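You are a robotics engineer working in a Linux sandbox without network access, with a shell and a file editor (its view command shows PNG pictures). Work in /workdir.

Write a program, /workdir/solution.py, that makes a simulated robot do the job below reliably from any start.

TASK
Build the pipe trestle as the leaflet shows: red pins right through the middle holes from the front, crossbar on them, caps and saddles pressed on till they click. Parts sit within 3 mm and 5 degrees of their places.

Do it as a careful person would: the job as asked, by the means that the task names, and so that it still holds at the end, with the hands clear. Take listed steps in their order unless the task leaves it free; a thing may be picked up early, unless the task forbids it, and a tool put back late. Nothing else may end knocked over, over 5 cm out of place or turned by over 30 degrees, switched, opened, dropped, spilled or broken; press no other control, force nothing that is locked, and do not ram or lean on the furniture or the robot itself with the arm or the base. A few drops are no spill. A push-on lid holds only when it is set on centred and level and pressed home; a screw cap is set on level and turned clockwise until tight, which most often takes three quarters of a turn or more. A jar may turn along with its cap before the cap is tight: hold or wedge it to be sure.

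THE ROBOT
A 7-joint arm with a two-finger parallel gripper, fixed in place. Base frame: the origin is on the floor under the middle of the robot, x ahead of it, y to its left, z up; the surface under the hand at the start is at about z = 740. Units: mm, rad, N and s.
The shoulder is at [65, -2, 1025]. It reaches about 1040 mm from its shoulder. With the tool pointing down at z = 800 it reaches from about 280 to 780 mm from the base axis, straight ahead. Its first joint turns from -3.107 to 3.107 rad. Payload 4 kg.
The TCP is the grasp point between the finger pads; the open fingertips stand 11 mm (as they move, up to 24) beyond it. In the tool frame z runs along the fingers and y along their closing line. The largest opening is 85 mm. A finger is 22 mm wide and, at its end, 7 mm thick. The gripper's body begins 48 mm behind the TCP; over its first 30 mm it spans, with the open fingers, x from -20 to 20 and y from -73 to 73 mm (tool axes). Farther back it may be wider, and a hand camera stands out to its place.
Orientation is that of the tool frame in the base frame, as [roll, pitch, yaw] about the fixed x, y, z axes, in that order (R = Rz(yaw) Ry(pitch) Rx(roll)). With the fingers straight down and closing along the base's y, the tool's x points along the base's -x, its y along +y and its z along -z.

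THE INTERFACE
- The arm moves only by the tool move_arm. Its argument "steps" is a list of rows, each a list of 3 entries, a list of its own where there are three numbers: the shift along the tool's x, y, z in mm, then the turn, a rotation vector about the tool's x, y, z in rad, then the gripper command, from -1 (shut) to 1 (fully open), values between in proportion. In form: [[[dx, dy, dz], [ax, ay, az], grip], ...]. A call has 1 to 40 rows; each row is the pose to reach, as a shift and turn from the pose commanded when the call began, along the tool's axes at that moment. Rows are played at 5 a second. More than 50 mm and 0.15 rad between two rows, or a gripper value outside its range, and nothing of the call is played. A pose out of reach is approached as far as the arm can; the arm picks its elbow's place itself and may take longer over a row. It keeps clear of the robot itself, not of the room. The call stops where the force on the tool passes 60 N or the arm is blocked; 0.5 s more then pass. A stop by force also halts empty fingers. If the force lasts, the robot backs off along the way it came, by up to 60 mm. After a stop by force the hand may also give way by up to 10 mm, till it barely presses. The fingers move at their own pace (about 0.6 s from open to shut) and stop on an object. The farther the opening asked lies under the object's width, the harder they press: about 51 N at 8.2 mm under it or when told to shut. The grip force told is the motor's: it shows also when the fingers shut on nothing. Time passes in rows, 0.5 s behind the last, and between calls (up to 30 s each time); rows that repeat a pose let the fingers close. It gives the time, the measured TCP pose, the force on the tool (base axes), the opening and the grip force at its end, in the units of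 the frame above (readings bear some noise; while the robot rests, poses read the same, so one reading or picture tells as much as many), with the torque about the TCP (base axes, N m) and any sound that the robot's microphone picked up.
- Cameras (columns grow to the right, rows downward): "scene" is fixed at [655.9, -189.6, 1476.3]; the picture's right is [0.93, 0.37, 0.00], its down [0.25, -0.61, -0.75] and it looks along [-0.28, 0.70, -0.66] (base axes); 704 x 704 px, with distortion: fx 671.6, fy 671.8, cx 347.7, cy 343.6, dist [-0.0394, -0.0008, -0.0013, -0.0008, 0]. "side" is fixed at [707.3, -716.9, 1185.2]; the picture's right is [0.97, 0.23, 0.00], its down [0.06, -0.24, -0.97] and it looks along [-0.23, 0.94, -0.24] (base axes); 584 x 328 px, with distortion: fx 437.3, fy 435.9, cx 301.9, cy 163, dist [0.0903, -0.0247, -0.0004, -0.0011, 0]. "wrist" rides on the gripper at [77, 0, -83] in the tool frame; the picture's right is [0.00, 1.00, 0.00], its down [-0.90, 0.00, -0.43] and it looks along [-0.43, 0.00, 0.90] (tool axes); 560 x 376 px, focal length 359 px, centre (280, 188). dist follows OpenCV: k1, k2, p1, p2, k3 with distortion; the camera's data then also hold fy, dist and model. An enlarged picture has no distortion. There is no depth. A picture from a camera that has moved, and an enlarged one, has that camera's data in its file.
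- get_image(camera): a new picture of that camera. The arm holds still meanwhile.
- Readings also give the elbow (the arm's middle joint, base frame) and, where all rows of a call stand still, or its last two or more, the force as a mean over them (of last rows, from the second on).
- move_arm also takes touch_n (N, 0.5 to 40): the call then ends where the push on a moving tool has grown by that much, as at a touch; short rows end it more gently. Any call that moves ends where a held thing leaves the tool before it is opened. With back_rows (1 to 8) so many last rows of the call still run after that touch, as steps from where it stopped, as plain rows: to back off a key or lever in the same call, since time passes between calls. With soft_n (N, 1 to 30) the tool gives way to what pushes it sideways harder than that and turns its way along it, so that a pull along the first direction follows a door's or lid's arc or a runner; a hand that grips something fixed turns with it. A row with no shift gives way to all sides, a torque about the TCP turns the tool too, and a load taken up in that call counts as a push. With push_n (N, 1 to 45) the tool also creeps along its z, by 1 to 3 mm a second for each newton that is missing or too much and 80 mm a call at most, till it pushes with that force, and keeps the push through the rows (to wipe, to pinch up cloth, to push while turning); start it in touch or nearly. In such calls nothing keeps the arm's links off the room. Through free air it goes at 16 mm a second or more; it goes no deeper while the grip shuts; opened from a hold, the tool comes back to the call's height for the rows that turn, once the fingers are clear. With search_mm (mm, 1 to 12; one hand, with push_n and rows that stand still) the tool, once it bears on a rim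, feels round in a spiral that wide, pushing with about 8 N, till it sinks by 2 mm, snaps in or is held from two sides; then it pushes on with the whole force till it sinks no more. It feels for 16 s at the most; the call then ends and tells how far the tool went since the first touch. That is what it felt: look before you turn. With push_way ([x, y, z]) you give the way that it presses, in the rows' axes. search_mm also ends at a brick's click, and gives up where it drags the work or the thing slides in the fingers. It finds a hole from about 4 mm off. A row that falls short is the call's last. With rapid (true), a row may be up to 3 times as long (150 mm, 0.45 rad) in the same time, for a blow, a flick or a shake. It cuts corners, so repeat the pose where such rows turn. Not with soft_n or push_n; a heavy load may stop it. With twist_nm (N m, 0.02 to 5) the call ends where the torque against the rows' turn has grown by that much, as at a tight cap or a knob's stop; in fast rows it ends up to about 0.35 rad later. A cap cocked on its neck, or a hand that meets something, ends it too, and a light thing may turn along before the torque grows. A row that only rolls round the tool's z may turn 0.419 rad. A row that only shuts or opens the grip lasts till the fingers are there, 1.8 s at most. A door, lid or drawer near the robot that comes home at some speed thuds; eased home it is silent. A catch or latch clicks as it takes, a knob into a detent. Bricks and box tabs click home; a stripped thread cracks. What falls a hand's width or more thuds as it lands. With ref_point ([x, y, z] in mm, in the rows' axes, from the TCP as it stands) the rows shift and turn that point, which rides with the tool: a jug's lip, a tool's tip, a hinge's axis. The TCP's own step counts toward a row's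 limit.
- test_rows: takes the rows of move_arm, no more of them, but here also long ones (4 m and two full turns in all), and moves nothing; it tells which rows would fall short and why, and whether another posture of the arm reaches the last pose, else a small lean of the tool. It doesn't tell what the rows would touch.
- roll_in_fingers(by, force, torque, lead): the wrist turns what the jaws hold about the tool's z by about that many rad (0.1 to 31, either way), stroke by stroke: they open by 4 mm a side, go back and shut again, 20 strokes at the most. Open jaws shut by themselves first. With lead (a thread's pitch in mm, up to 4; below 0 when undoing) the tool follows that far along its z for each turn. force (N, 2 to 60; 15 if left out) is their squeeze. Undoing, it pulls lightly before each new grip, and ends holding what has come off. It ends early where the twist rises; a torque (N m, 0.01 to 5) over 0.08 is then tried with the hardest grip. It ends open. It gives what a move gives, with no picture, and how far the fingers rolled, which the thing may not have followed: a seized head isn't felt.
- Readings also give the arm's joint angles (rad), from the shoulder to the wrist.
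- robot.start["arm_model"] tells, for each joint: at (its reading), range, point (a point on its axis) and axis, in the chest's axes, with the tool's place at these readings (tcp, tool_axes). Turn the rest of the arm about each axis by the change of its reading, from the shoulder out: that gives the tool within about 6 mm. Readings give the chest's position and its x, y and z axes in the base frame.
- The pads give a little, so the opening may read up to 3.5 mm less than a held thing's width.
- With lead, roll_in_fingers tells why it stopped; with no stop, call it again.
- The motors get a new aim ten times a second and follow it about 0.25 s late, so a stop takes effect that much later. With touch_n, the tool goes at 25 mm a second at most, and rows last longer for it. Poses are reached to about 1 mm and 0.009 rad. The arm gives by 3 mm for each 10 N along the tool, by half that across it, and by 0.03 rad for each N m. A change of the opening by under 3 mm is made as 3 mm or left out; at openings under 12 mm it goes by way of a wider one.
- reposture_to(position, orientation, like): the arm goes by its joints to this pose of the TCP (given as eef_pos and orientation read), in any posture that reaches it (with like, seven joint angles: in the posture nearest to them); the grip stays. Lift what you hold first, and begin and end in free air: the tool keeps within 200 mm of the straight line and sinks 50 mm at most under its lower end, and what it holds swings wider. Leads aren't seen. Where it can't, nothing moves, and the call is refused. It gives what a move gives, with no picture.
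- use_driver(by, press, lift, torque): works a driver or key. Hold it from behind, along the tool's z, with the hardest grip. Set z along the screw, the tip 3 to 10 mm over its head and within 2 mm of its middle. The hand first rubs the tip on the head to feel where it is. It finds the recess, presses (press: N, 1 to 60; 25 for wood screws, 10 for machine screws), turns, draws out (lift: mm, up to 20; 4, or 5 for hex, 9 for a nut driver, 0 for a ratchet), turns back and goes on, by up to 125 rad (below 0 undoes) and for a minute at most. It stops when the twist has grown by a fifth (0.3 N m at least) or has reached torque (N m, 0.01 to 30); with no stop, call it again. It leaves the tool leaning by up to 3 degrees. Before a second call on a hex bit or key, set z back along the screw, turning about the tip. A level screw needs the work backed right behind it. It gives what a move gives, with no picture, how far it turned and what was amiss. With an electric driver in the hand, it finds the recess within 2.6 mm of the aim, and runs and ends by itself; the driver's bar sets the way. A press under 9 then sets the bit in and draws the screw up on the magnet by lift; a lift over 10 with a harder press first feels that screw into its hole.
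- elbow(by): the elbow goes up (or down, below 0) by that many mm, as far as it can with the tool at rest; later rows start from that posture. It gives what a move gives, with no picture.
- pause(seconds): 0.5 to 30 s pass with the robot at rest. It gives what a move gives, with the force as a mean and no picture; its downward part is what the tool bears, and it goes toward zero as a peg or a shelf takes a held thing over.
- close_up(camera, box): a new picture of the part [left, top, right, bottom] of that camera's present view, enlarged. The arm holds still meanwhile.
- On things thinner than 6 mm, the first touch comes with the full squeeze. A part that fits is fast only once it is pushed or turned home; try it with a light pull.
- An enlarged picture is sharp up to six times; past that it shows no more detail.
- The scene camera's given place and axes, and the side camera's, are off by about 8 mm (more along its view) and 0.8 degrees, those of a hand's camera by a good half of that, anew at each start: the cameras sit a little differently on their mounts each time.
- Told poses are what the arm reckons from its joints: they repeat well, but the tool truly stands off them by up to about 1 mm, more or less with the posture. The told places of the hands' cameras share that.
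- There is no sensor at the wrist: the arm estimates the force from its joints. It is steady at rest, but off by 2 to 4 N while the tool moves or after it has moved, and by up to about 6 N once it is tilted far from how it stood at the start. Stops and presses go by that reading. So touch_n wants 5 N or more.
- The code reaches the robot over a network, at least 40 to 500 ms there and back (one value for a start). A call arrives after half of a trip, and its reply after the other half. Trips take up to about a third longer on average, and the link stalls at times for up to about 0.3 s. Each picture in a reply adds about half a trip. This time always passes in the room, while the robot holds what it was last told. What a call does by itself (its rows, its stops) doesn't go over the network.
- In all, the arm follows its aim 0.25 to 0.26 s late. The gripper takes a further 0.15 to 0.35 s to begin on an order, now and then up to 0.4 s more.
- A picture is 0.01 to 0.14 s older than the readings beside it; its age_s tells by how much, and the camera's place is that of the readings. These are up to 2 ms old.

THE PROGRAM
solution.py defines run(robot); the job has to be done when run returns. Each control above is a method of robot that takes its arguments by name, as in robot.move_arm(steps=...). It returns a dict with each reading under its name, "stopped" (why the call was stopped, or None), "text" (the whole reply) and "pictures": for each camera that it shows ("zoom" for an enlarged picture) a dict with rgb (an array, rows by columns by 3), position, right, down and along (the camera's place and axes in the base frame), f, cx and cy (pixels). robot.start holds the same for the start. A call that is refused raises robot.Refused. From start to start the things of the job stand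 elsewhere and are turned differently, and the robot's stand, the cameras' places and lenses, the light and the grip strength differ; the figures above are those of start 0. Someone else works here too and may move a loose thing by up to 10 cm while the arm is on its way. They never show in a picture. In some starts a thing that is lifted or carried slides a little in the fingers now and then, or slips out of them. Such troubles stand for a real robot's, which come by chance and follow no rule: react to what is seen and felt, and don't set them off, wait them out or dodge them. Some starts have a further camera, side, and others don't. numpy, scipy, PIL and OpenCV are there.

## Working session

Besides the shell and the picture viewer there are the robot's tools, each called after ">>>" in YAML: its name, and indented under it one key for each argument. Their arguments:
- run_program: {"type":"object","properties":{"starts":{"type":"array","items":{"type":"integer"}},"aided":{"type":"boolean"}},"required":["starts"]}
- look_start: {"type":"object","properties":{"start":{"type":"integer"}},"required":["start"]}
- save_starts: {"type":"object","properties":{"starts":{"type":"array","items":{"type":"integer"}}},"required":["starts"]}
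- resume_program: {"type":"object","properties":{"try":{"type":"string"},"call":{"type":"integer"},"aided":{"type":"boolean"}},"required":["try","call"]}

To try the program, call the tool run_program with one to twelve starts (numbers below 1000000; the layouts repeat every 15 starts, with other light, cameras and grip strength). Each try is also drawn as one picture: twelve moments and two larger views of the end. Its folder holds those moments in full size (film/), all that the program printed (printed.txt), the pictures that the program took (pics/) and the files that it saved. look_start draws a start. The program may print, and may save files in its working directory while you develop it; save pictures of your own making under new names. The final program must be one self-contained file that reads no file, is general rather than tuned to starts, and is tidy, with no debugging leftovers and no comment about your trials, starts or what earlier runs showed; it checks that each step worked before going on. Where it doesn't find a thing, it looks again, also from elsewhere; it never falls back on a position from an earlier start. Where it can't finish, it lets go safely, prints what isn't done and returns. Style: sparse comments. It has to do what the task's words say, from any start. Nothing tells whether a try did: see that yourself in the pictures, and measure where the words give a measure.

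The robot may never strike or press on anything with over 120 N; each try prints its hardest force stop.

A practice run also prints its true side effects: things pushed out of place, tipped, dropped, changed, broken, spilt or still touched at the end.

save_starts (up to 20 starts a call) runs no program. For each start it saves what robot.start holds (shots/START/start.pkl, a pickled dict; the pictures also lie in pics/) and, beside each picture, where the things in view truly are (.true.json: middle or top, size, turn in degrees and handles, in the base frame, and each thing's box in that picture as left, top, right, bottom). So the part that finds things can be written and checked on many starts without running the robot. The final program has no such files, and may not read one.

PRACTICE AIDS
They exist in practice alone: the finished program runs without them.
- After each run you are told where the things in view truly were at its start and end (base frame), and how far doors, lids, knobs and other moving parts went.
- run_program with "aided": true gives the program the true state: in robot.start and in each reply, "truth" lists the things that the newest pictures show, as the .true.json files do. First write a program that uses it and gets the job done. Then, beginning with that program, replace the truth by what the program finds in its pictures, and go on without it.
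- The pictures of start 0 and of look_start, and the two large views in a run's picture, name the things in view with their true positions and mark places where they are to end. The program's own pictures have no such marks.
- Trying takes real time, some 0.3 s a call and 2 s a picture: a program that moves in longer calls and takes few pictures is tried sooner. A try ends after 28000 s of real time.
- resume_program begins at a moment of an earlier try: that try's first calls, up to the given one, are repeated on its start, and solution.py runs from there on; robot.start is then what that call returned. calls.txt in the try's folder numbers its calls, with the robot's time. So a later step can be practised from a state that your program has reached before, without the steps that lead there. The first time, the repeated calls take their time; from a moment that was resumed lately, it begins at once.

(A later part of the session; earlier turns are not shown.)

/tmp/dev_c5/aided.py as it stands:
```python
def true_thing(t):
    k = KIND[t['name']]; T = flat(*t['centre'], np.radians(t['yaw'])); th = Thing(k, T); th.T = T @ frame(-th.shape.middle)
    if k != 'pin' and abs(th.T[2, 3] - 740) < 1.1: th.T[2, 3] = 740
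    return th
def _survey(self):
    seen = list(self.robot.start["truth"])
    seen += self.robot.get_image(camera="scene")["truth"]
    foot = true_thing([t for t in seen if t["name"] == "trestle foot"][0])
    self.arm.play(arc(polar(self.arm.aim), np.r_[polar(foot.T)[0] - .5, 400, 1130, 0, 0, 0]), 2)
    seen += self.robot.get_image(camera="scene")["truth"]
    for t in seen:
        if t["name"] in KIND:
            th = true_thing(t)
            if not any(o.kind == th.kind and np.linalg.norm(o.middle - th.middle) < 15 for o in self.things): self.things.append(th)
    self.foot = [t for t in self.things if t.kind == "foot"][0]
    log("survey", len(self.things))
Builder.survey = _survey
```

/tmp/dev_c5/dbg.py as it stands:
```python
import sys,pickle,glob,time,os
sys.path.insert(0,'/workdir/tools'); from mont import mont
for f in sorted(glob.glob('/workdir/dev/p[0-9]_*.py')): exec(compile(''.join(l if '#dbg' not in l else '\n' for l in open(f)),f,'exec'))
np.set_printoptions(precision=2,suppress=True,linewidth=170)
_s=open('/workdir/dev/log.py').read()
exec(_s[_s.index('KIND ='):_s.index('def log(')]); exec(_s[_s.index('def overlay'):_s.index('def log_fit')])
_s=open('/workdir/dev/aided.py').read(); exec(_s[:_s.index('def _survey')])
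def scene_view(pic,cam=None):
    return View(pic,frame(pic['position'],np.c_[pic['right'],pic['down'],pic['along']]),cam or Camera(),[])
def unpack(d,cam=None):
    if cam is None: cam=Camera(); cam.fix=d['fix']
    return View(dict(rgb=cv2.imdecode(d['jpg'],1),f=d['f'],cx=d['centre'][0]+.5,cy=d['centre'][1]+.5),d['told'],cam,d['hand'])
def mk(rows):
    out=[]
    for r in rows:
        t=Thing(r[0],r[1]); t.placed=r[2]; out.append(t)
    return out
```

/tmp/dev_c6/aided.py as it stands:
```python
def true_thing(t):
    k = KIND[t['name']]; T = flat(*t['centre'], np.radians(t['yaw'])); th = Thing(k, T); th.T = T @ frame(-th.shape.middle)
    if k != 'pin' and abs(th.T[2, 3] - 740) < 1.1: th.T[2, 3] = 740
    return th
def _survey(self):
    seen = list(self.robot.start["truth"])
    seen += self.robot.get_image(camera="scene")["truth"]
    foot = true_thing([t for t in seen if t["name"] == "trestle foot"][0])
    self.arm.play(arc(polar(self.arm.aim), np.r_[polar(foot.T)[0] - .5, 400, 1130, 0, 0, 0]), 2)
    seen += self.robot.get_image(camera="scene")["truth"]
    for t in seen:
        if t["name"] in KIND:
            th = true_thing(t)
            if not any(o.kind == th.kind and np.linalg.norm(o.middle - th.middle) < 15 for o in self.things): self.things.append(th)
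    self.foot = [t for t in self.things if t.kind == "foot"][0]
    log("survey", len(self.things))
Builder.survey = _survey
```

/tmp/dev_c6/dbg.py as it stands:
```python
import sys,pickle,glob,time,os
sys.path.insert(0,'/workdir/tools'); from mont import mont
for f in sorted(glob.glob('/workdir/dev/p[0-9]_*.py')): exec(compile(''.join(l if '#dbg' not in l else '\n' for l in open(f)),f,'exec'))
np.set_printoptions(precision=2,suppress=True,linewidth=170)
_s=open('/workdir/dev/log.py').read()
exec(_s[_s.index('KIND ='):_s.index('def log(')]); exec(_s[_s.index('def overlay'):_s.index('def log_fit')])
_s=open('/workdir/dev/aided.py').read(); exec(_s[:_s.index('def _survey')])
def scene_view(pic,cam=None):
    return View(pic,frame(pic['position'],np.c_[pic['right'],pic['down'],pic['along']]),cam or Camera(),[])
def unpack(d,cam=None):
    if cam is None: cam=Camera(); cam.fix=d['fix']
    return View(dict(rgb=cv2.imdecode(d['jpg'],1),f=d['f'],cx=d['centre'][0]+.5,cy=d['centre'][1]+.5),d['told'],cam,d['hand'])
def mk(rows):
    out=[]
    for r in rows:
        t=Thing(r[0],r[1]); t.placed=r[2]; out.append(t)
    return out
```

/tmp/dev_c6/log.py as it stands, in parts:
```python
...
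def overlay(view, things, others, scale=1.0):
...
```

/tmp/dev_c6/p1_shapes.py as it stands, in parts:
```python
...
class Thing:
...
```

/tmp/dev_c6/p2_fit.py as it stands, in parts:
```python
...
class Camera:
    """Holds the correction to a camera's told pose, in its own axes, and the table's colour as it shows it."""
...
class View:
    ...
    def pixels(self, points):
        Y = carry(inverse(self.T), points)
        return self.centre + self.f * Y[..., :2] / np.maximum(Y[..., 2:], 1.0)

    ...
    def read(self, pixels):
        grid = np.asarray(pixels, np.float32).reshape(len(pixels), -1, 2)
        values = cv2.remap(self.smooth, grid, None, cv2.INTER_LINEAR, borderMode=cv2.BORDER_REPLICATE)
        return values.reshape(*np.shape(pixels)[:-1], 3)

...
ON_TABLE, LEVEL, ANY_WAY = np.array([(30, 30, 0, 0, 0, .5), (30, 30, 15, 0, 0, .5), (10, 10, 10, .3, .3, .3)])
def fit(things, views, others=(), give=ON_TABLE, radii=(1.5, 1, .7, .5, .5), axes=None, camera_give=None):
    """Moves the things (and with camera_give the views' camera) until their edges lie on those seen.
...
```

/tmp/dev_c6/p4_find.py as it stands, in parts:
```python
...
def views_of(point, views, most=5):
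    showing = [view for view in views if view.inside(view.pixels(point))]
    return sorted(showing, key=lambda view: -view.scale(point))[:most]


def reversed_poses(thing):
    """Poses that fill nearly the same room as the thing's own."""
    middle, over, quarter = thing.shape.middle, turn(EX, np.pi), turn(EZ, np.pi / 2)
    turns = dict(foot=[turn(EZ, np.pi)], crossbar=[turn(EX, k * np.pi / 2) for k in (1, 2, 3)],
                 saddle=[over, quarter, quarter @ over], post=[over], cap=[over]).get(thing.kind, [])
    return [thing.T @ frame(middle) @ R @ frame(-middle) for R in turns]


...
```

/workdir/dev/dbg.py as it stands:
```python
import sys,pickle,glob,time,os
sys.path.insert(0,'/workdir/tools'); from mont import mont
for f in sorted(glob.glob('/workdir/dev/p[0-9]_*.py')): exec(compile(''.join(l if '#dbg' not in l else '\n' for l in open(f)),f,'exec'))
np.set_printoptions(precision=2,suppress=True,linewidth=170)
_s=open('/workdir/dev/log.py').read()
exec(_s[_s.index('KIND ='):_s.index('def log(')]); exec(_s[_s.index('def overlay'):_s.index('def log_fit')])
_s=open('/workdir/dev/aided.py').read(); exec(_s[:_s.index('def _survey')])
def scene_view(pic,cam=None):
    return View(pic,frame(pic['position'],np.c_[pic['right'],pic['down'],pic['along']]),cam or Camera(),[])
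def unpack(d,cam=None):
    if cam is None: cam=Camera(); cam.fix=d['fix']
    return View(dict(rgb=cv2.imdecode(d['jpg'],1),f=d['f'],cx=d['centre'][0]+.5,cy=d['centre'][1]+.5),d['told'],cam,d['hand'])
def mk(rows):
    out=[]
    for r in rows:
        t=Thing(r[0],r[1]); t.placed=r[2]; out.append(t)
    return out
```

```bash
cd /workdir && awk -F'[][]' '$2>=205 && $2<=250' runs/018_start41/log.txt | grep -vE 'thing |search|hold s' | cut -c1-250; echo; awk -F'[][]' '$2>=185 && $2<=245' runs/018_start38/log.txt | grep -vE 'thing |search|hold s|mv ' | cut -c1-250 | head -50
```

```text
[205]   mv t=524 1 [490.2  52.  832.6] err [ 0.2 -0.1  0.8] [-2.  5.  1.] F [-0. -1. -2.] w 17.60 j3,7 0.06 1.11   
[205] !! DROP pin [502.  81. 815.]
[206]   mv t=525 4 [490.2  52.3 919.5] err [0.2 0.2 0.5] [-1.  2. -2.] F [-1. -1. -2.] w 24.00 j3,7 0.06 1.09   
[207]   mv t=527 3 [490.2  52.3 919.3] err [0.2 0.2 0.3] [-2.  5. -2.] F [-1. -1. -2.] w 17.20 j3,7 0.06 1.09   
[207] !! trouble left pin the pin slipped out of the fingers
[208]   mv t=532 22 [489.5  56.6 955.9] err [ 0.6 -0.3  0.4] [-0.  6. -2.] F [ 0.  0. -2.] w 84.80 j3,7 0.62 -1.02   
[209]   mv t=535 12 [489.   59.1 969.7] err [ 0.6  0.2 -0.7] [-4.  2. -0.] F [-0. -0. -1.] w 84.80 j3,7 0.89 -1.88   
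[212]   mv t=541 17 [524.5  66.3 970.4] err [0.8 0.2 0. ] [-1.  5. -3.] F [-1.  0. -1.] w 84.80 j3,7 0.11 -0.72   
[214]   mv t=546 18 [517.7 103.8 970. ] err [ 0.9  0.4 -0.4] [-2. -1.  2.] F [-1. -1. -1.] w 84.80 j3,7 -0.27 0.65   
[216]   mv t=550 17 [482.1  97.9 970.8] err [0.8 0.3 0.4] [-4.  1. -0.] F [-1.  1. -0.] w 84.80 j3,7 -0.64 1.98   
[217] views 4
[217] fit#42 pin (557.7 59.6 755.0) yaw -22.4 tilt 0.0 sc 0.85 ev 102 true [557.0, 59.0, 755.0] -23.0
[217] fit#43 cap (578.8 229.8 750.5) yaw 26.6 tilt 0.0 sc 0.96 ev 96 true [579.0, 230.0, 750.0] 26.0
[217] fit#44 cap (630.1 10.3 750.5) yaw 19.3 tilt 0.0 sc 0.96 ev 95 true [630.0, 10.0, 750.0] -71.0
[217] fit#45 saddle (683.6 229.3 755.5) yaw -144.3 tilt 0.0 sc 0.86 ev 87 true [685.0, 230.0, 755.0] 36.0
[217] fit#46 saddle (762.4 163.9 755.5) yaw 146.5 tilt 0.0 sc 0.72 ev 14 true [764.0, 164.0, 755.0] -33.0
[217] plan left pin cost 46.07 rests 0 direct True w 18 [ 0. -4.  0.] lean 0.00 side 1.00
[219]   mv t=558 22 [507.1  76.4 843.1] err [0.9 0.2 0.3] [-3.  5.  4.] F [-1. -0. -0.] w 34.00 j3,7 0.10 0.30   
[220] fit#47 pin (534.7 88.2 755.0) yaw -66.6 tilt 0.0 sc 0.89 ev 42 true [535.0, 88.0, 755.0] 113.0
[220] fit#48 pin (534.7 88.2 755.0) yaw -66.6 tilt 0.0 sc 0.89 ev 42 true [535.0, 88.0, 755.0] 113.0
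[221]   mv t=559 2 [506.5  75.7 822.7] err [ 0.2 -0.2 -0.1] [-2.  7. -7.] F [-0. -1. -2.] w 34.00 j3,7 0.09 0.31   
[222]   mv t=562 4 [506.9  76.1 774.2] err [0.6 0.2 1.4] [-1.  6. -5.] F [-1. -2.  3.] w 34.00 j3,7 0.08 0.32 {'touch_n': 10}  
[223]   mv t=564 4 [506.9  76.1 774.2] err [0.6 0.2 1.4] [-0.  4. -5.] F [-1. -2.  3.] w 34.00 j3,7 0.08 0.32   
[224]   mv t=565 4 [506.9  76.  774.1] err [1.3 0.4 2.7] [ 4.  4. -6.] F [-1. -2.  6.] w 34.00 j3,7 0.07 0.32   
[225]   mv t=567 4 [506.9  76.  774.2] err [1.3 0.3 2.7] [ 3. -3. -3.] F [ 0. -1.  8.] w 34.00 j3,7 0.07 0.33   
[226]   mv t=568 4 [506.9  76.  774.1] err [1.3 0.3 2.7] [ 4. -6.  2.] F [ 1. -1.  9.] w 34.00 j3,7 0.07 0.33   
[227] fit#49 pin (534.6 88.4 755.0) yaw -66.7 tilt 0.0 sc 0.92 ev 46 true [535.0, 88.0, 755.0] 113.0
[227] fit#50 pin (534.6 88.4 755.0) yaw -66.7 tilt 0.0 sc 0.92 ev 46 true [535.0, 88.0, 755.0] 113.0
[228]   mv t=570 3 [506.2  75.8 774.8] err [-0.1 -0.1  2. ] [ 2. -4.  0.] F [-2. -1. 11.] w 17.60 j3,7 0.07 0.32   
[229]   mv t=572 4 [504.3  75.3 798.9] err [-2.  -0.6 -3.9] [-7.  2.  2.] F [-0.  0. -2.] w 17.60 j3,7 0.08 0.31   
[230]   mv t=574 8 [484.1 118.9 823.8] err [-0.2 -0.9 -0.2] [ 9. -1.  1.] F [-1. -0. -2.] w 17.60 j3,7 -0.13 0.79   
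[231]   mv t=579 22 [440.8 187.3 977. ] err [ 0.4 -0.7  0.1] [5. 1. 3.] F [-0. -0. -1.] w 17.60 j3,7 -0.45 1.81   
[232] fit#51 post (421.3 204.6 837.0) yaw 48.9 tilt 0.0 sc 0.99 ev 68 true [421.0, 205.0, 837.0] -131.0
[234]   mv t=584 11 [497.7 138.1 867. ] err [ 0.  -0.3  0.2] [5. 1. 3.] F [-1. -1. -1.] w 17.60 j3,7 -0.39 1.90   
[235] fit#52 pin (474.2 158.6 850.4) yaw 49.3 tilt 0.3 sc 0.59 ev 7 true [477.0, 156.0, 847.0] 47.0
[235] hold chosen pin shift [ 0.02  0.14 -3.06] turn [0. 0. 0.] sc 0.64 ev 5
[236]   mv t=585 4 [490.6 144.1 863.9] err [-0.2 -0.1  0.2] [5. 1. 3.] F [-1.  0. -2.] w 17.60 j3,7 -0.39 1.88   
[237]   mv t=587 4 [491.6 144.2 863.7] err [ 0.4 -0.3  0.2] [ 2. -2.  5.] F [-1. -2. -2.] w 17.60 j3,7 -0.38 1.87   
[238]   mv t=588 4 [490.7 144.  863.7] err [ 0.5 -0.5 -0.4] [-4. -2.  5.] F [-0. -0. -2.] w 17.60 j3,7 -0.38 1.87   
[239] stage -5 0.00
[239] stage picture 53
[240]   mv t=591 6 [482.6 150.6 865.1] err [ 2.4 -2.8  1.4] [-9. -8.  2.] F [ 4. -5. -2.] w 17.60 j3,7 -0.38 1.83 {'touch_n': 9}  
[241] stage 9 3.50
[241] stage picture 54
[242]   mv t=594 12 [456.3 173.9 863.2] err [-2.8  2.2 -0.5] [1. 7. 4.] F [ 2. -4. -2.] w 17.60 j3,7 -0.39 1.78 {'touch_n': 9}  
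[243] stage 37 -0.50
[243] stage picture 55
[244]   mv t=596 4 [449.8 179.5 863.2] err [-0.2 -0.1 -0.5] [4. 3. 3.] F [ 0. -4. -3.] w 17.60 j3,7 -0.40 1.76 {'touch_n': 8}  
[244] left left pin -4.18 [ 3.28 -2.6   0.52] F [ 0.1 -3.8 -2.8]
[245]   mv t=598 3 [450.4 180.3 863.5] err [ 0.4  0.7 -0.2] [ 6.  4. -6.] F [-0. -0. -1.] w 29.20 j3,7 -0.39 1.75   heard: thud
[246]   mv t=599 5 [451.5 180.3 908.1] err [ 0.7  0.4 -0.4] [ 8. -2.  2.] F [-2.  0. -2.] w 29.20 j3,7 -0.43 1.79   
[247]   mv t=601 5 [487.8 147.1 900.5] err [ 0.1  0.5 -0.9] [ 9. -0.  2.] F [-2. -1. -1.] w 29.20 j3,7 -0.42 1.89   
[248] fit#56 pin (428.3 199.2 846.8) yaw 48.9 tilt 0.0 sc 0.17 ev -15 true [422.0, 186.0, 754.0] 96.0
[248] !! misfit left pin short -2.12 aside 0.43 askew 0.24 score 0.17 clicked False
[248] !! trouble left pin the pin does not sit right
[249]   mv t=606 22 [458.2 160.3 969.9] err [ 0.7 -0.4 -0.5] [ 5.  2. -4.] F [ 0. -1. -2.] w 85.20 j3,7 -0.03 0.08   
[250]   mv t=612 22 [422.8 173.1 970.4] err [ 0.6 -0.4  0. ] [11. -1. -4.] F [ 0.  0. -2.] w 85.20 j3,7 0.44 -2.09   

[185] left right pin -0.88 [-0.51 -0.94 -0.43] F [-0.1 -4.3  1.6]
[189] fit#49 pin (543.7 297.5 845.1) yaw 5.9 tilt 0.1 sc 1.00 ev 26 true [544.0, 297.0, 846.0] -157.0
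[189] !! misfit right pin short 0.35 aside 1.98 askew 0.09 score 1.00 clicked False
[189] ROLL 128.00
[192] fit#50 crossbar (228.3 412.9 758.0) yaw 29.8 tilt 0.0 sc 0.83 ev 117 true [228.0, 413.0, 758.0] -150.0
[192] fit#51 crossbar (228.3 412.9 758.0) yaw 29.8 tilt 0.0 sc 0.83 ev 117 true [228.0, 413.0, 758.0] -150.0
[199] fit#52 crossbar (228.5 413.3 758.0) yaw 29.8 tilt 0.0 sc 0.79 ev 58 true [228.0, 413.0, 758.0] -150.0
[199] fit#53 crossbar (228.5 413.3 758.0) yaw 29.8 tilt 0.0 sc 0.81 ev 61 true [228.0, 413.0, 758.0] -150.0
[203] fit#54 crossbar (359.9 510.1 810.7) yaw 59.4 tilt 52.9 sc 0.80 ev 54 true [360.0, 510.0, 811.0] -121.0
[203] hold chosen crossbar shift [ 0.03 -0.22  0.24] turn [0. 0. 0.] sc 0.44 ev -1
[209] ROLL 127.56
[211] fit#55 crossbar (359.9 510.4 758.5) yaw 59.5 tilt 90.0 sc 0.22 ev -20 true [375.0, 501.0, 759.0] -121.0
[211] fit#56 crossbar (358.5 511.4 758.5) yaw 59.3 tilt 90.0 sc 0.38 ev -6 true [375.0, 501.0, 759.0] -121.0
[211] !! trouble the crossbar is not where it was
[211] plan crossbar cost 297.12 rests 216 direct False w 30 [25.  0. 18.] lean 0.00 side 0.00
[213] fit#57 crossbar (358.3 510.8 758.5) yaw 59.2 tilt 90.0 sc 0.33 ev -11 true [375.0, 501.0, 759.0] -121.0
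[213] fit#58 crossbar (358.3 510.8 758.5) yaw 59.2 tilt 90.0 sc 0.33 ev -11 true [375.0, 501.0, 759.0] -121.0
[213] !! trouble crossbar the crossbar is not where it was
[222] views 4
[222] plan crossbar cost 6.31 rests 0 direct True w 30 [ 0.  0. 18.] lean 0.00 side 0.00
[225] fit#59 crossbar (375.5 503.1 758.0) yaw 59.0 tilt 0.0 sc 0.59 ev 40 true [375.0, 501.0, 759.0] -121.0
[225] fit#60 crossbar (375.5 503.1 758.0) yaw 59.0 tilt 0.0 sc 0.59 ev 40 true [375.0, 501.0, 759.0] -121.0
[230] fit#61 crossbar (375.5 503.1 758.0) yaw 59.1 tilt 0.0 sc 0.57 ev 16 true [375.0, 501.0, 759.0] -121.0
[230] fit#62 crossbar (375.5 503.1 758.0) yaw 59.1 tilt 0.0 sc 0.56 ev 15 true [375.0, 501.0, 759.0] -121.0
[235] fit#63 post (343.1 288.1 837.0) yaw 5.9 tilt 0.0 sc 1.00 ev 87 true [343.0, 288.0, 837.0] 6.0
[238] fit#64 post (542.3 308.8 837.0) yaw 5.9 tilt 0.0 sc 1.00 ev 88 true [542.0, 308.0, 837.0] 96.0
[240] fit#65 crossbar (442.6 298.5 971.0) yaw 5.8 tilt 0.1 sc 0.54 ev 10 true [441.0, 298.0, 971.0] -174.0
[240] hold chosen crossbar shift [ 0.03 -0.17 -1.23] turn [0. 0. 0.] sc 0.56 ev 11
[242] left crossbar 71.83 [ -0.75   0.04 -71.83] F [ 0.6  0.5 -3. ]
```

```bash
cd /workdir && sed -n '554,559p' runs/018_start3/calls.txt | cut -c1-400; grep -h 'stage ' runs/01[3-8]*/log.txt | grep -v picture | awk '{print $3, $4}' | sort -k1,1n -k2,2n | uniq -c | awk '{printf "%s:%s x%s  ", $2,$3,$1}'; python3 - <<'E'
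import cv2,numpy as np
ims=[cv2.resize(cv2.imread(f),(560,376)) for f in ['runs/018_start41/fit052.jpg','runs/018_start41/fit054.jpg','runs/018_start41/fit055.jpg','runs/018_start3/fit124.jpg','runs/018_start3/fit127.jpg','runs/018_start3/fit128.jpg']]
cv2.imwrite('/tmp/m.jpg',np.vstack([np.hstack(ims[:3]),np.hstack(ims[3:])]))
E
```

```text
554 1131.5 s move_arm
555 1137.2 s move_arm
556 1141.5 s move_arm
557 1146.5 s elbow
558 1148.3 s move_arm
559 1153.3 s move_arm
-5:-0.50 x8  -5:0.00 x30  -5:0.50 x4  9:-0.50 x10  9:0.00 x24  9:0.50 x7  9:3.50 x1  37:-0.50 x10  37:0.00 x28  37:0.50 x4  
```

View /tmp/m.jpg

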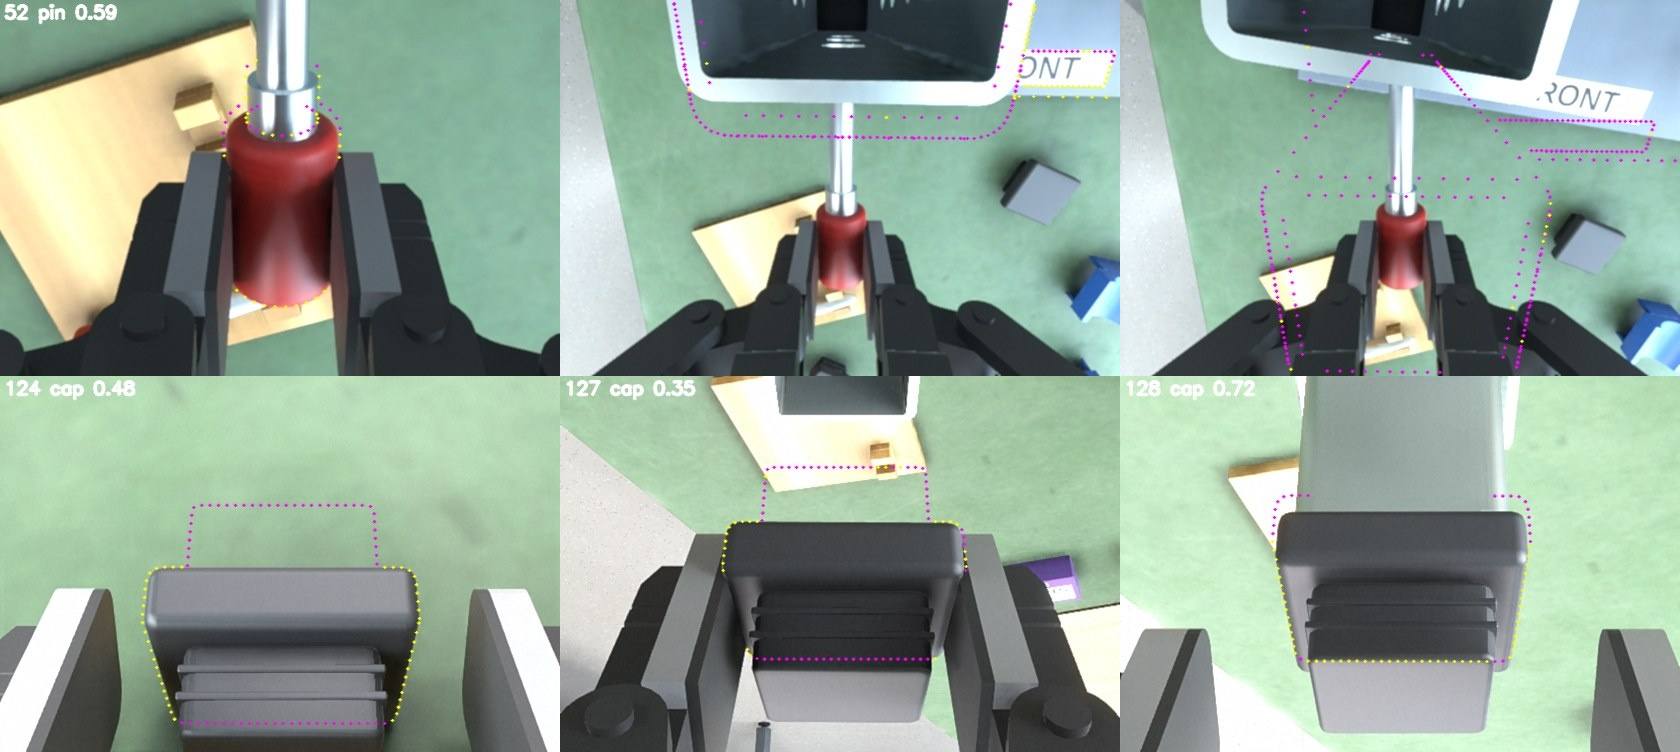

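View /workdir/runs/018_start3/film.png

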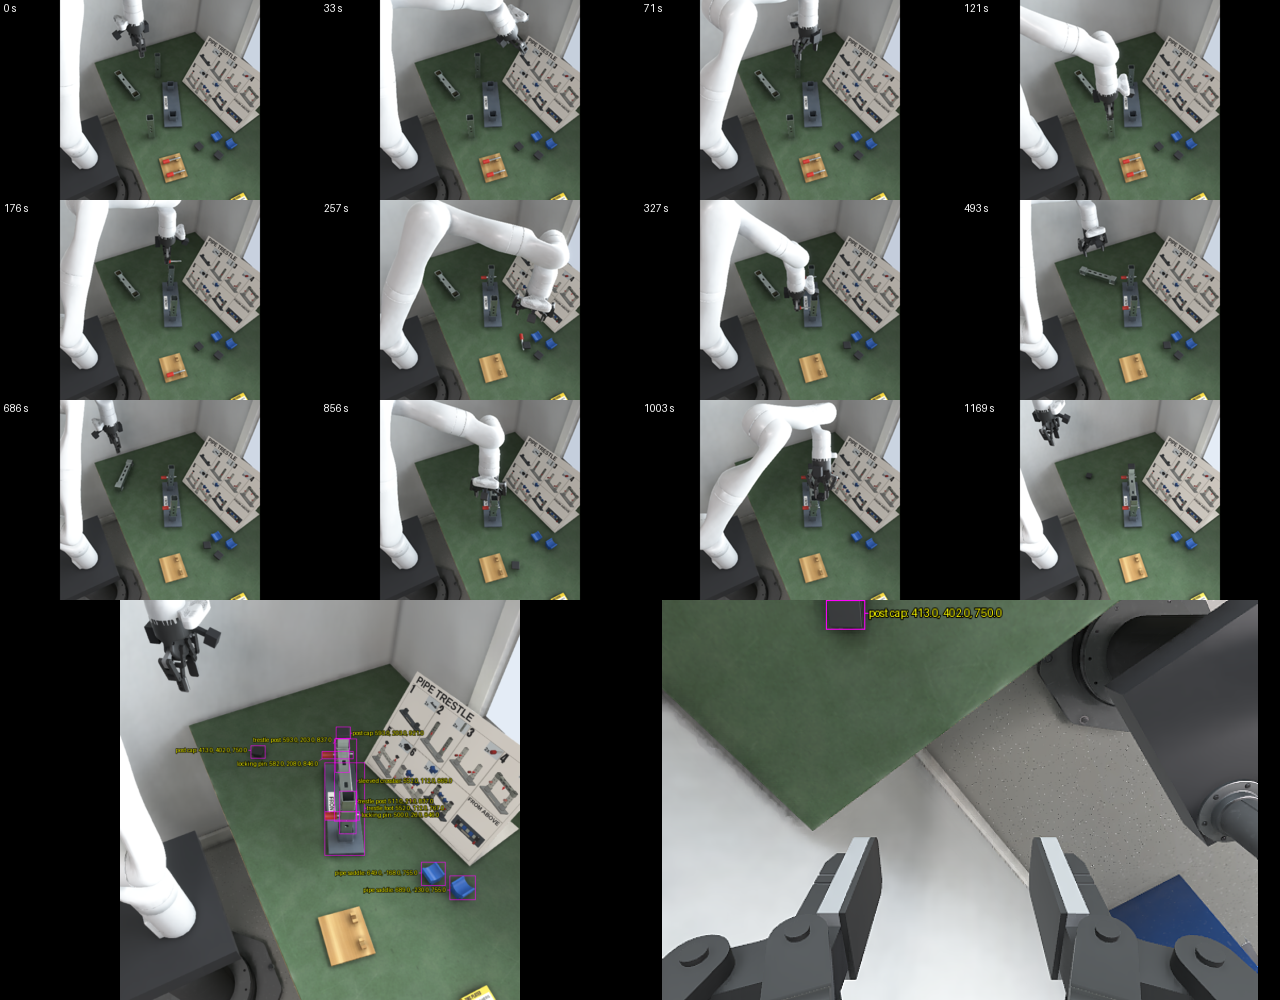

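```bash
cd /workdir && grep -E 'study#3|plan right cap|fit#11[5-9]|fit#12[0-5]|hold chosen cap' runs/018_start3/log.txt | cut -c1-220; cat /tmp/t5.py; python3 - <<'E'
import cv2,numpy as np
a=cv2.imread('runs/018_start3/study3.jpg')
ims=[cv2.resize(cv2.imread(f),(560,376)) for f in ['runs/018_start3/fit%d.jpg'%k for k in (119,121,123)]]
cv2.imwrite('/tmp/m.jpg',np.vstack([a,np.hstack(ims)]))
E
```

```text
[414] hold chosen cap shift [-0.04  0.26  0.34] turn [0. 0. 0.] sc 0.79 ev 25
[421] plan right cap cost 9.77 rests 0 direct True w 34 [ 0.   0.  16.5] lean 0.00 side 0.00
[454] fit#115 saddle (647.3 -167.5 755.5) yaw -1.3 tilt 0.0 sc 0.94 ev 159 true [649.0, -168.0, 755.0] 179.0
[454] fit#116 saddle (686.7 -228.9 755.5) yaw 95.1 tilt 0.0 sc 0.86 ev 81 true [689.0, -230.0, 755.0] -86.0
[461] study#3 cap [ 485. -242.  751.] -> cap (485.4 -240.8 762.5) yaw -31.2 tilt 180.0 sc 0.84 ev 152 true [ 486. -242.  750.] [34.0, 34.0, 21.0]
[461] plan right cap cost 409.65 rests 144 direct False w 34 [ 0.   0.  16.5] lean 45.00 side -0.71
[466] fit#117 cap (485.5 -242.1 762.5) yaw -31.1 tilt 180.0 sc 0.53 ev 8 true [486.0, -242.0, 750.0] -121.0
[466] fit#118 cap (485.5 -242.1 762.5) yaw -31.1 tilt 180.0 sc 0.53 ev 8 true [486.0, -242.0, 750.0] -121.0
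[470] fit#119 cap (485.5 -242.2 762.5) yaw -31.2 tilt 180.0 sc 0.52 ev 6 true [486.0, -242.0, 750.0] -121.0
[470] fit#120 cap (485.2 -242.5 762.5) yaw -31.4 tilt 180.0 sc 0.53 ev 8 true [486.0, -242.0, 750.0] -121.0
[474] fit#121 cap (509.9 -269.8 801.9) yaw -31.3 tilt 89.9 sc 0.24 ev -16 true [516.0, -260.0, 803.0] -123.0
[474] hold chosen cap shift [0. 0. 0.] turn [0. 0. 0.] sc 0.24 ev -15
[478] plan right cap cost 173.73 rests 144 direct True w 34 [ 0.   0.  16.5] lean 60.00 side -0.87
[483] fit#122 cap (510.1 -269.7 757.0) yaw -31.4 tilt 90.0 sc 0.64 ev 14 true [517.0, -261.0, 757.0] -121.0
[483] fit#123 cap (510.1 -269.7 757.0) yaw -31.4 tilt 90.0 sc 0.64 ev 14 true [517.0, -261.0, 757.0] -121.0
[490] fit#124 cap (510.1 -269.9 757.0) yaw -31.3 tilt 90.0 sc 0.48 ev 3 true [517.0, -261.0, 757.0] -121.0
[490] fit#125 cap (509.8 -270.1 757.0) yaw -33.0 tilt 90.0 sc 0.43 ev -2 true [517.0, -261.0, 757.0] -121.0
[500] hold chosen cap shift [0.1  0.49 0.17] turn [0. 0. 0.] sc 0.35 ev -8
[534] plan right cap cost 478.09 rests 144 direct False w 34 [ 0.   0.  16.5] lean 45.00 side 0.71
[548] hold chosen cap shift [-0.46 -0.11  0.51] turn [0. 0. 0.] sc 0.92 ev 37
[552] plan right cap cost 174.69 rests 144 direct True w 34 [ 0.   0.  16.5] lean 60.00 side 0.87
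[556] plan right cap cost 174.69 rests 144 direct True w 34 [ 0.   0.  16.5] lean 60.00 side 0.87
[558] plan right cap cost 174.69 rests 144 direct True w 34 [ 0.   0.  16.5] lean 60.00 side 0.87
[559] plan right cap cost 174.69 rests 144 direct True w 34 [ 0.   0.  16.5] lean 60.00 side 0.87
[560] plan right cap cost 174.69 rests 144 direct True w 34 [ 0.   0.  16.5] lean 60.00 side 0.87
exec(open('/workdir/dev/dbg.py').read()); exec(open('/workdir/tools/layouts.py').read())
b=builder_for(0)
def test(v,th,p,tool,T0,true):
    b.things=th; b.arm.T=tool; b.arm.held=p; b.as_gripped=inverse(tool)@T0; b.snap=lambda *a: v
    b.check_hold()
    return ' %5.1fd %5.1fmm'%(np.degrees(np.arcsin(true[2,1])-np.arcsin(p.T[2,1])),(carry(p.T,(0,68,0))-carry(true,(0,68,0)))[2])
for f in sorted(glob.glob('/workdir/runs/013_start2*/pin*.pkl')):
    d=pickle.load(open(f,'rb')); th=mk(d['things']); p=[t for t,r in zip(th,d['things']) if r[3]][0]; true=p.T
    T0=true@frame((0,-4,0))@turn(EX,np.radians(d['lean']))@frame((0,4,0))
    print('%s %2d'%('tip' if (inverse(d['tool'])@true)[0,1]>0 else 'hnd',d['lean']),*[test(unpack(v),th,p,d['tool'],T0,true) for v in d['views']])
for f in ['012_start14/al017','012_start14/al028','012_start14/al034','012_start4/al017']:
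    d=pickle.load(open('/workdir/runs/%s.pkl'%f,'rb')); v=unpack(d['view']); th=mk(d['things']); p=[t for t,r in zip(th,d['things']) if r[3]][0]
    print(f,test(v,th,p,v.hand[0][0],p.T,p.T))
# search scores with the richer pin
for f in sorted(glob.glob('/workdir/runs/01[23]*/scan*.pkl')):
    d=pickle.load(open(f,'rb')); cam=Camera(); cam.fix=d['fix']; views=[unpack(v,cam) for v in d['views']]; th=mk(d['things'])
    out=[]
    for p in th:
        if p.kind=='pin' and not p.placed:
            near=views_of(p.middle,views); fit([p],near,[t for t in th if t is not p]); out.append('%.2f'%p.score)
    print(f[14:],out)
import re
for lg in sorted(glob.glob('/workdir/runs/01[0-4]*/log.txt')):
    L=open(lg).read().splitlines()
    for i,l in enumerate(L):
        m=re.search(r'hold sunk (post|crossbar)',l)
        if m:
            n=int(re.search(r'fit#(\d+)',L[i-1])[1]); f=lg.replace('log.txt','al%03d.pkl'%n)
            if not os.path.exists(f): continue
            d=pickle.load(open(f,'rb')); v=unpack(d['view']); th=mk(d['things']); p=[t for t,r in zip(th,d['things']) if r[3]][0]; T0=p.T
            b.things=th; b.arm.T=tool=v.hand[0][0]; b.arm.held=p; b.as_gripped=inverse(tool)@T0; b.snap=lambda *a: v
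            b.check_hold(); R=tool[:3,:3]
            print(f[14:],p.kind,R.T@(p.middle-carry(T0,p.shape.middle)),'%.1f'%np.degrees(apart(T0,p.T)[1]),'| was',l[l.index('shift')+6:l.index('turn')],l[-4:])
```

View /tmp/m.jpg

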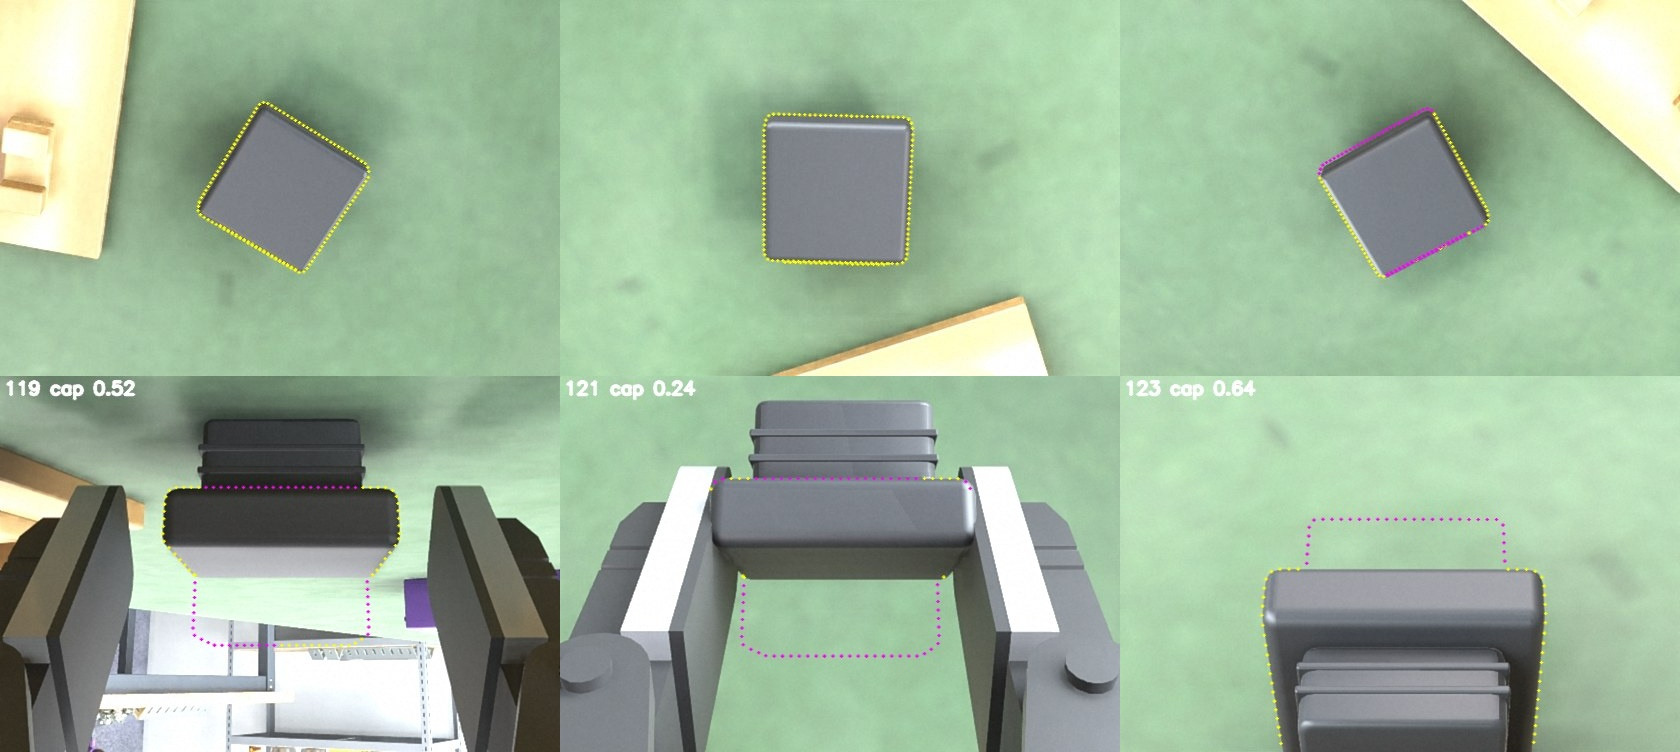

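```bash
cd /workdir && cat > /tmp/t10.py <<'E'
exec(open('/workdir/dev/dbg.py').read()); exec(open('/workdir/tools/layouts.py').read())
ims=[]
for f in sys.argv[1:]:
    d=pickle.load(open('/workdir/runs/'+f,'rb')); cam=Camera(); cam.fix=d['fix']; cam.table=d['table']; views=[unpack(v,cam) for v in d['views']]; th=mk(d['things'])
    p=[t for t in th if t.kind=='crossbar']
    p=p[0] if p else Thing('crossbar',d['found'][0])
    near=views_of(p.middle,views); out=[]
    for T in [p.T]+reversed_poses(p):
        t=Thing('crossbar',T); fit([t],near,[o for o in th if o is not p],ON_TABLE,(4,2.5,1.5,1,.7,.5)); out.append('t%.0f %.2f/%.0f'%(np.degrees(np.arccos(np.clip(t.T[2,2],-1,1))),t.score,t.evidence))
    print(f,out)
    v=near[0]; c=v.pixels(p.middle).astype(int); im=np.uint8(v.rgb[:,:,::-1]); 
    ims+= [cv2.resize(im,(560,376)),cv2.resize(overlay(v,[p],th),(560,376))]
ims+=[ims[0]*0]*(-len(ims)%4)
cv2.imwrite('/tmp/m.jpg',np.vstack([np.hstack(ims[k:k+4]) for k in range(0,len(ims),4)]))
E
python3 /tmp/t10.py 018_start38/scan2.pkl 018_start38/scan1.pkl 018_start38/scan4.pkl 018_start38/study2.pkl 018_start38/study3.pkl 018_start38/study4.pkl; grep -E 'thing crossbar|study#[234] ' runs/018_start38/log.txt | cut -c1-200 | head -12; ls runs/018_start38/scan*
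```

```text
018_start38/scan2.pkl ['t0 0.89/441', 't90 0.69/106', 't180 0.87/278', 't90 0.64/103']
018_start38/scan1.pkl ['t0 0.90/633', 't90 0.60/143', 't180 0.90/394', 't90 0.72/175']
018_start38/scan4.pkl ['t0 0.66/344', 't90 0.82/283', 't180 0.67/261', 't90 0.72/267']
018_start38/study2.pkl ['t90 0.81/159', 't0 0.59/170', 't90 0.70/135', 't180 0.59/113']
018_start38/study3.pkl ['t180 0.73/245', 't90 0.59/105', 't0 0.65/243', 't90 0.62/124']
018_start38/study4.pkl ['t90 0.68/169', 't0 0.51/71', 't90 0.68/169', 't180 0.56/99']
[49] thing crossbar (228.3 412.8 758.0) yaw 29.8 tilt 0.0 sc 0.88 ev 996
[72] thing crossbar (228.6 413.0 758.0) yaw 29.9 tilt 0.0 sc 0.88 ev 439
[163] thing crossbar (228.6 413.0 758.0) yaw 29.9 tilt 0.0 sc 0.88 ev 439
[222] thing crossbar (375.2 502.7 758.0) yaw 59.2 tilt 0.0 sc 0.66 ev 341
[416] study#2 crossbar [475. 374. 758.] -> crossbar (475.0 374.6 758.5) yaw 4.8 tilt 90.0 sc 0.80 ev 156 true [475. 374. 759.] [237.0, 37.0, 36.0]
[416] thing crossbar (475.0 374.6 758.5) yaw 4.8 tilt 90.0 sc 0.80 ev 156
[455] study#3 crossbar [256. 503. 758.] -> crossbar (256.3 503.6 758.0) yaw -109.8 tilt 180.0 sc 0.74 ev 252 true [257. 504. 758.] [237.0, 37.0, 36.0]
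[455] thing crossbar (256.3 503.6 758.0) yaw -109.8 tilt 180.0 sc 0.74 ev 252
[493] study#4 crossbar [138. 540. 758.] -> crossbar (138.0 538.8 758.5) yaw 83.6 tilt 90.0 sc 0.69 ev 171 true [138. 539. 759.] [237.0, 37.0, 36.0]
[493] thing crossbar (138.0 538.8 758.5) yaw 83.6 tilt 90.0 sc 0.69 ev 171
[522] thing crossbar (285.9 502.6 758.0) yaw 67.7 tilt 0.0 sc 0.89 ev 732
[600] thing crossbar (442.9 298.3 869.5) yaw 5.9 tilt 0.0 sc 0.77 ev 101
runs/018_start38/scan1.pkl
runs/018_start38/scan10.pkl
runs/018_start38/scan2.pkl
runs/018_start38/scan3.pkl
runs/018_start38/scan4.pkl
runs/018_start38/scan5.pkl
runs/018_start38/scan6.pkl
runs/018_start38/scan7.pkl
runs/018_start38/scan8.pkl
runs/018_start38/scan9.pkl
```

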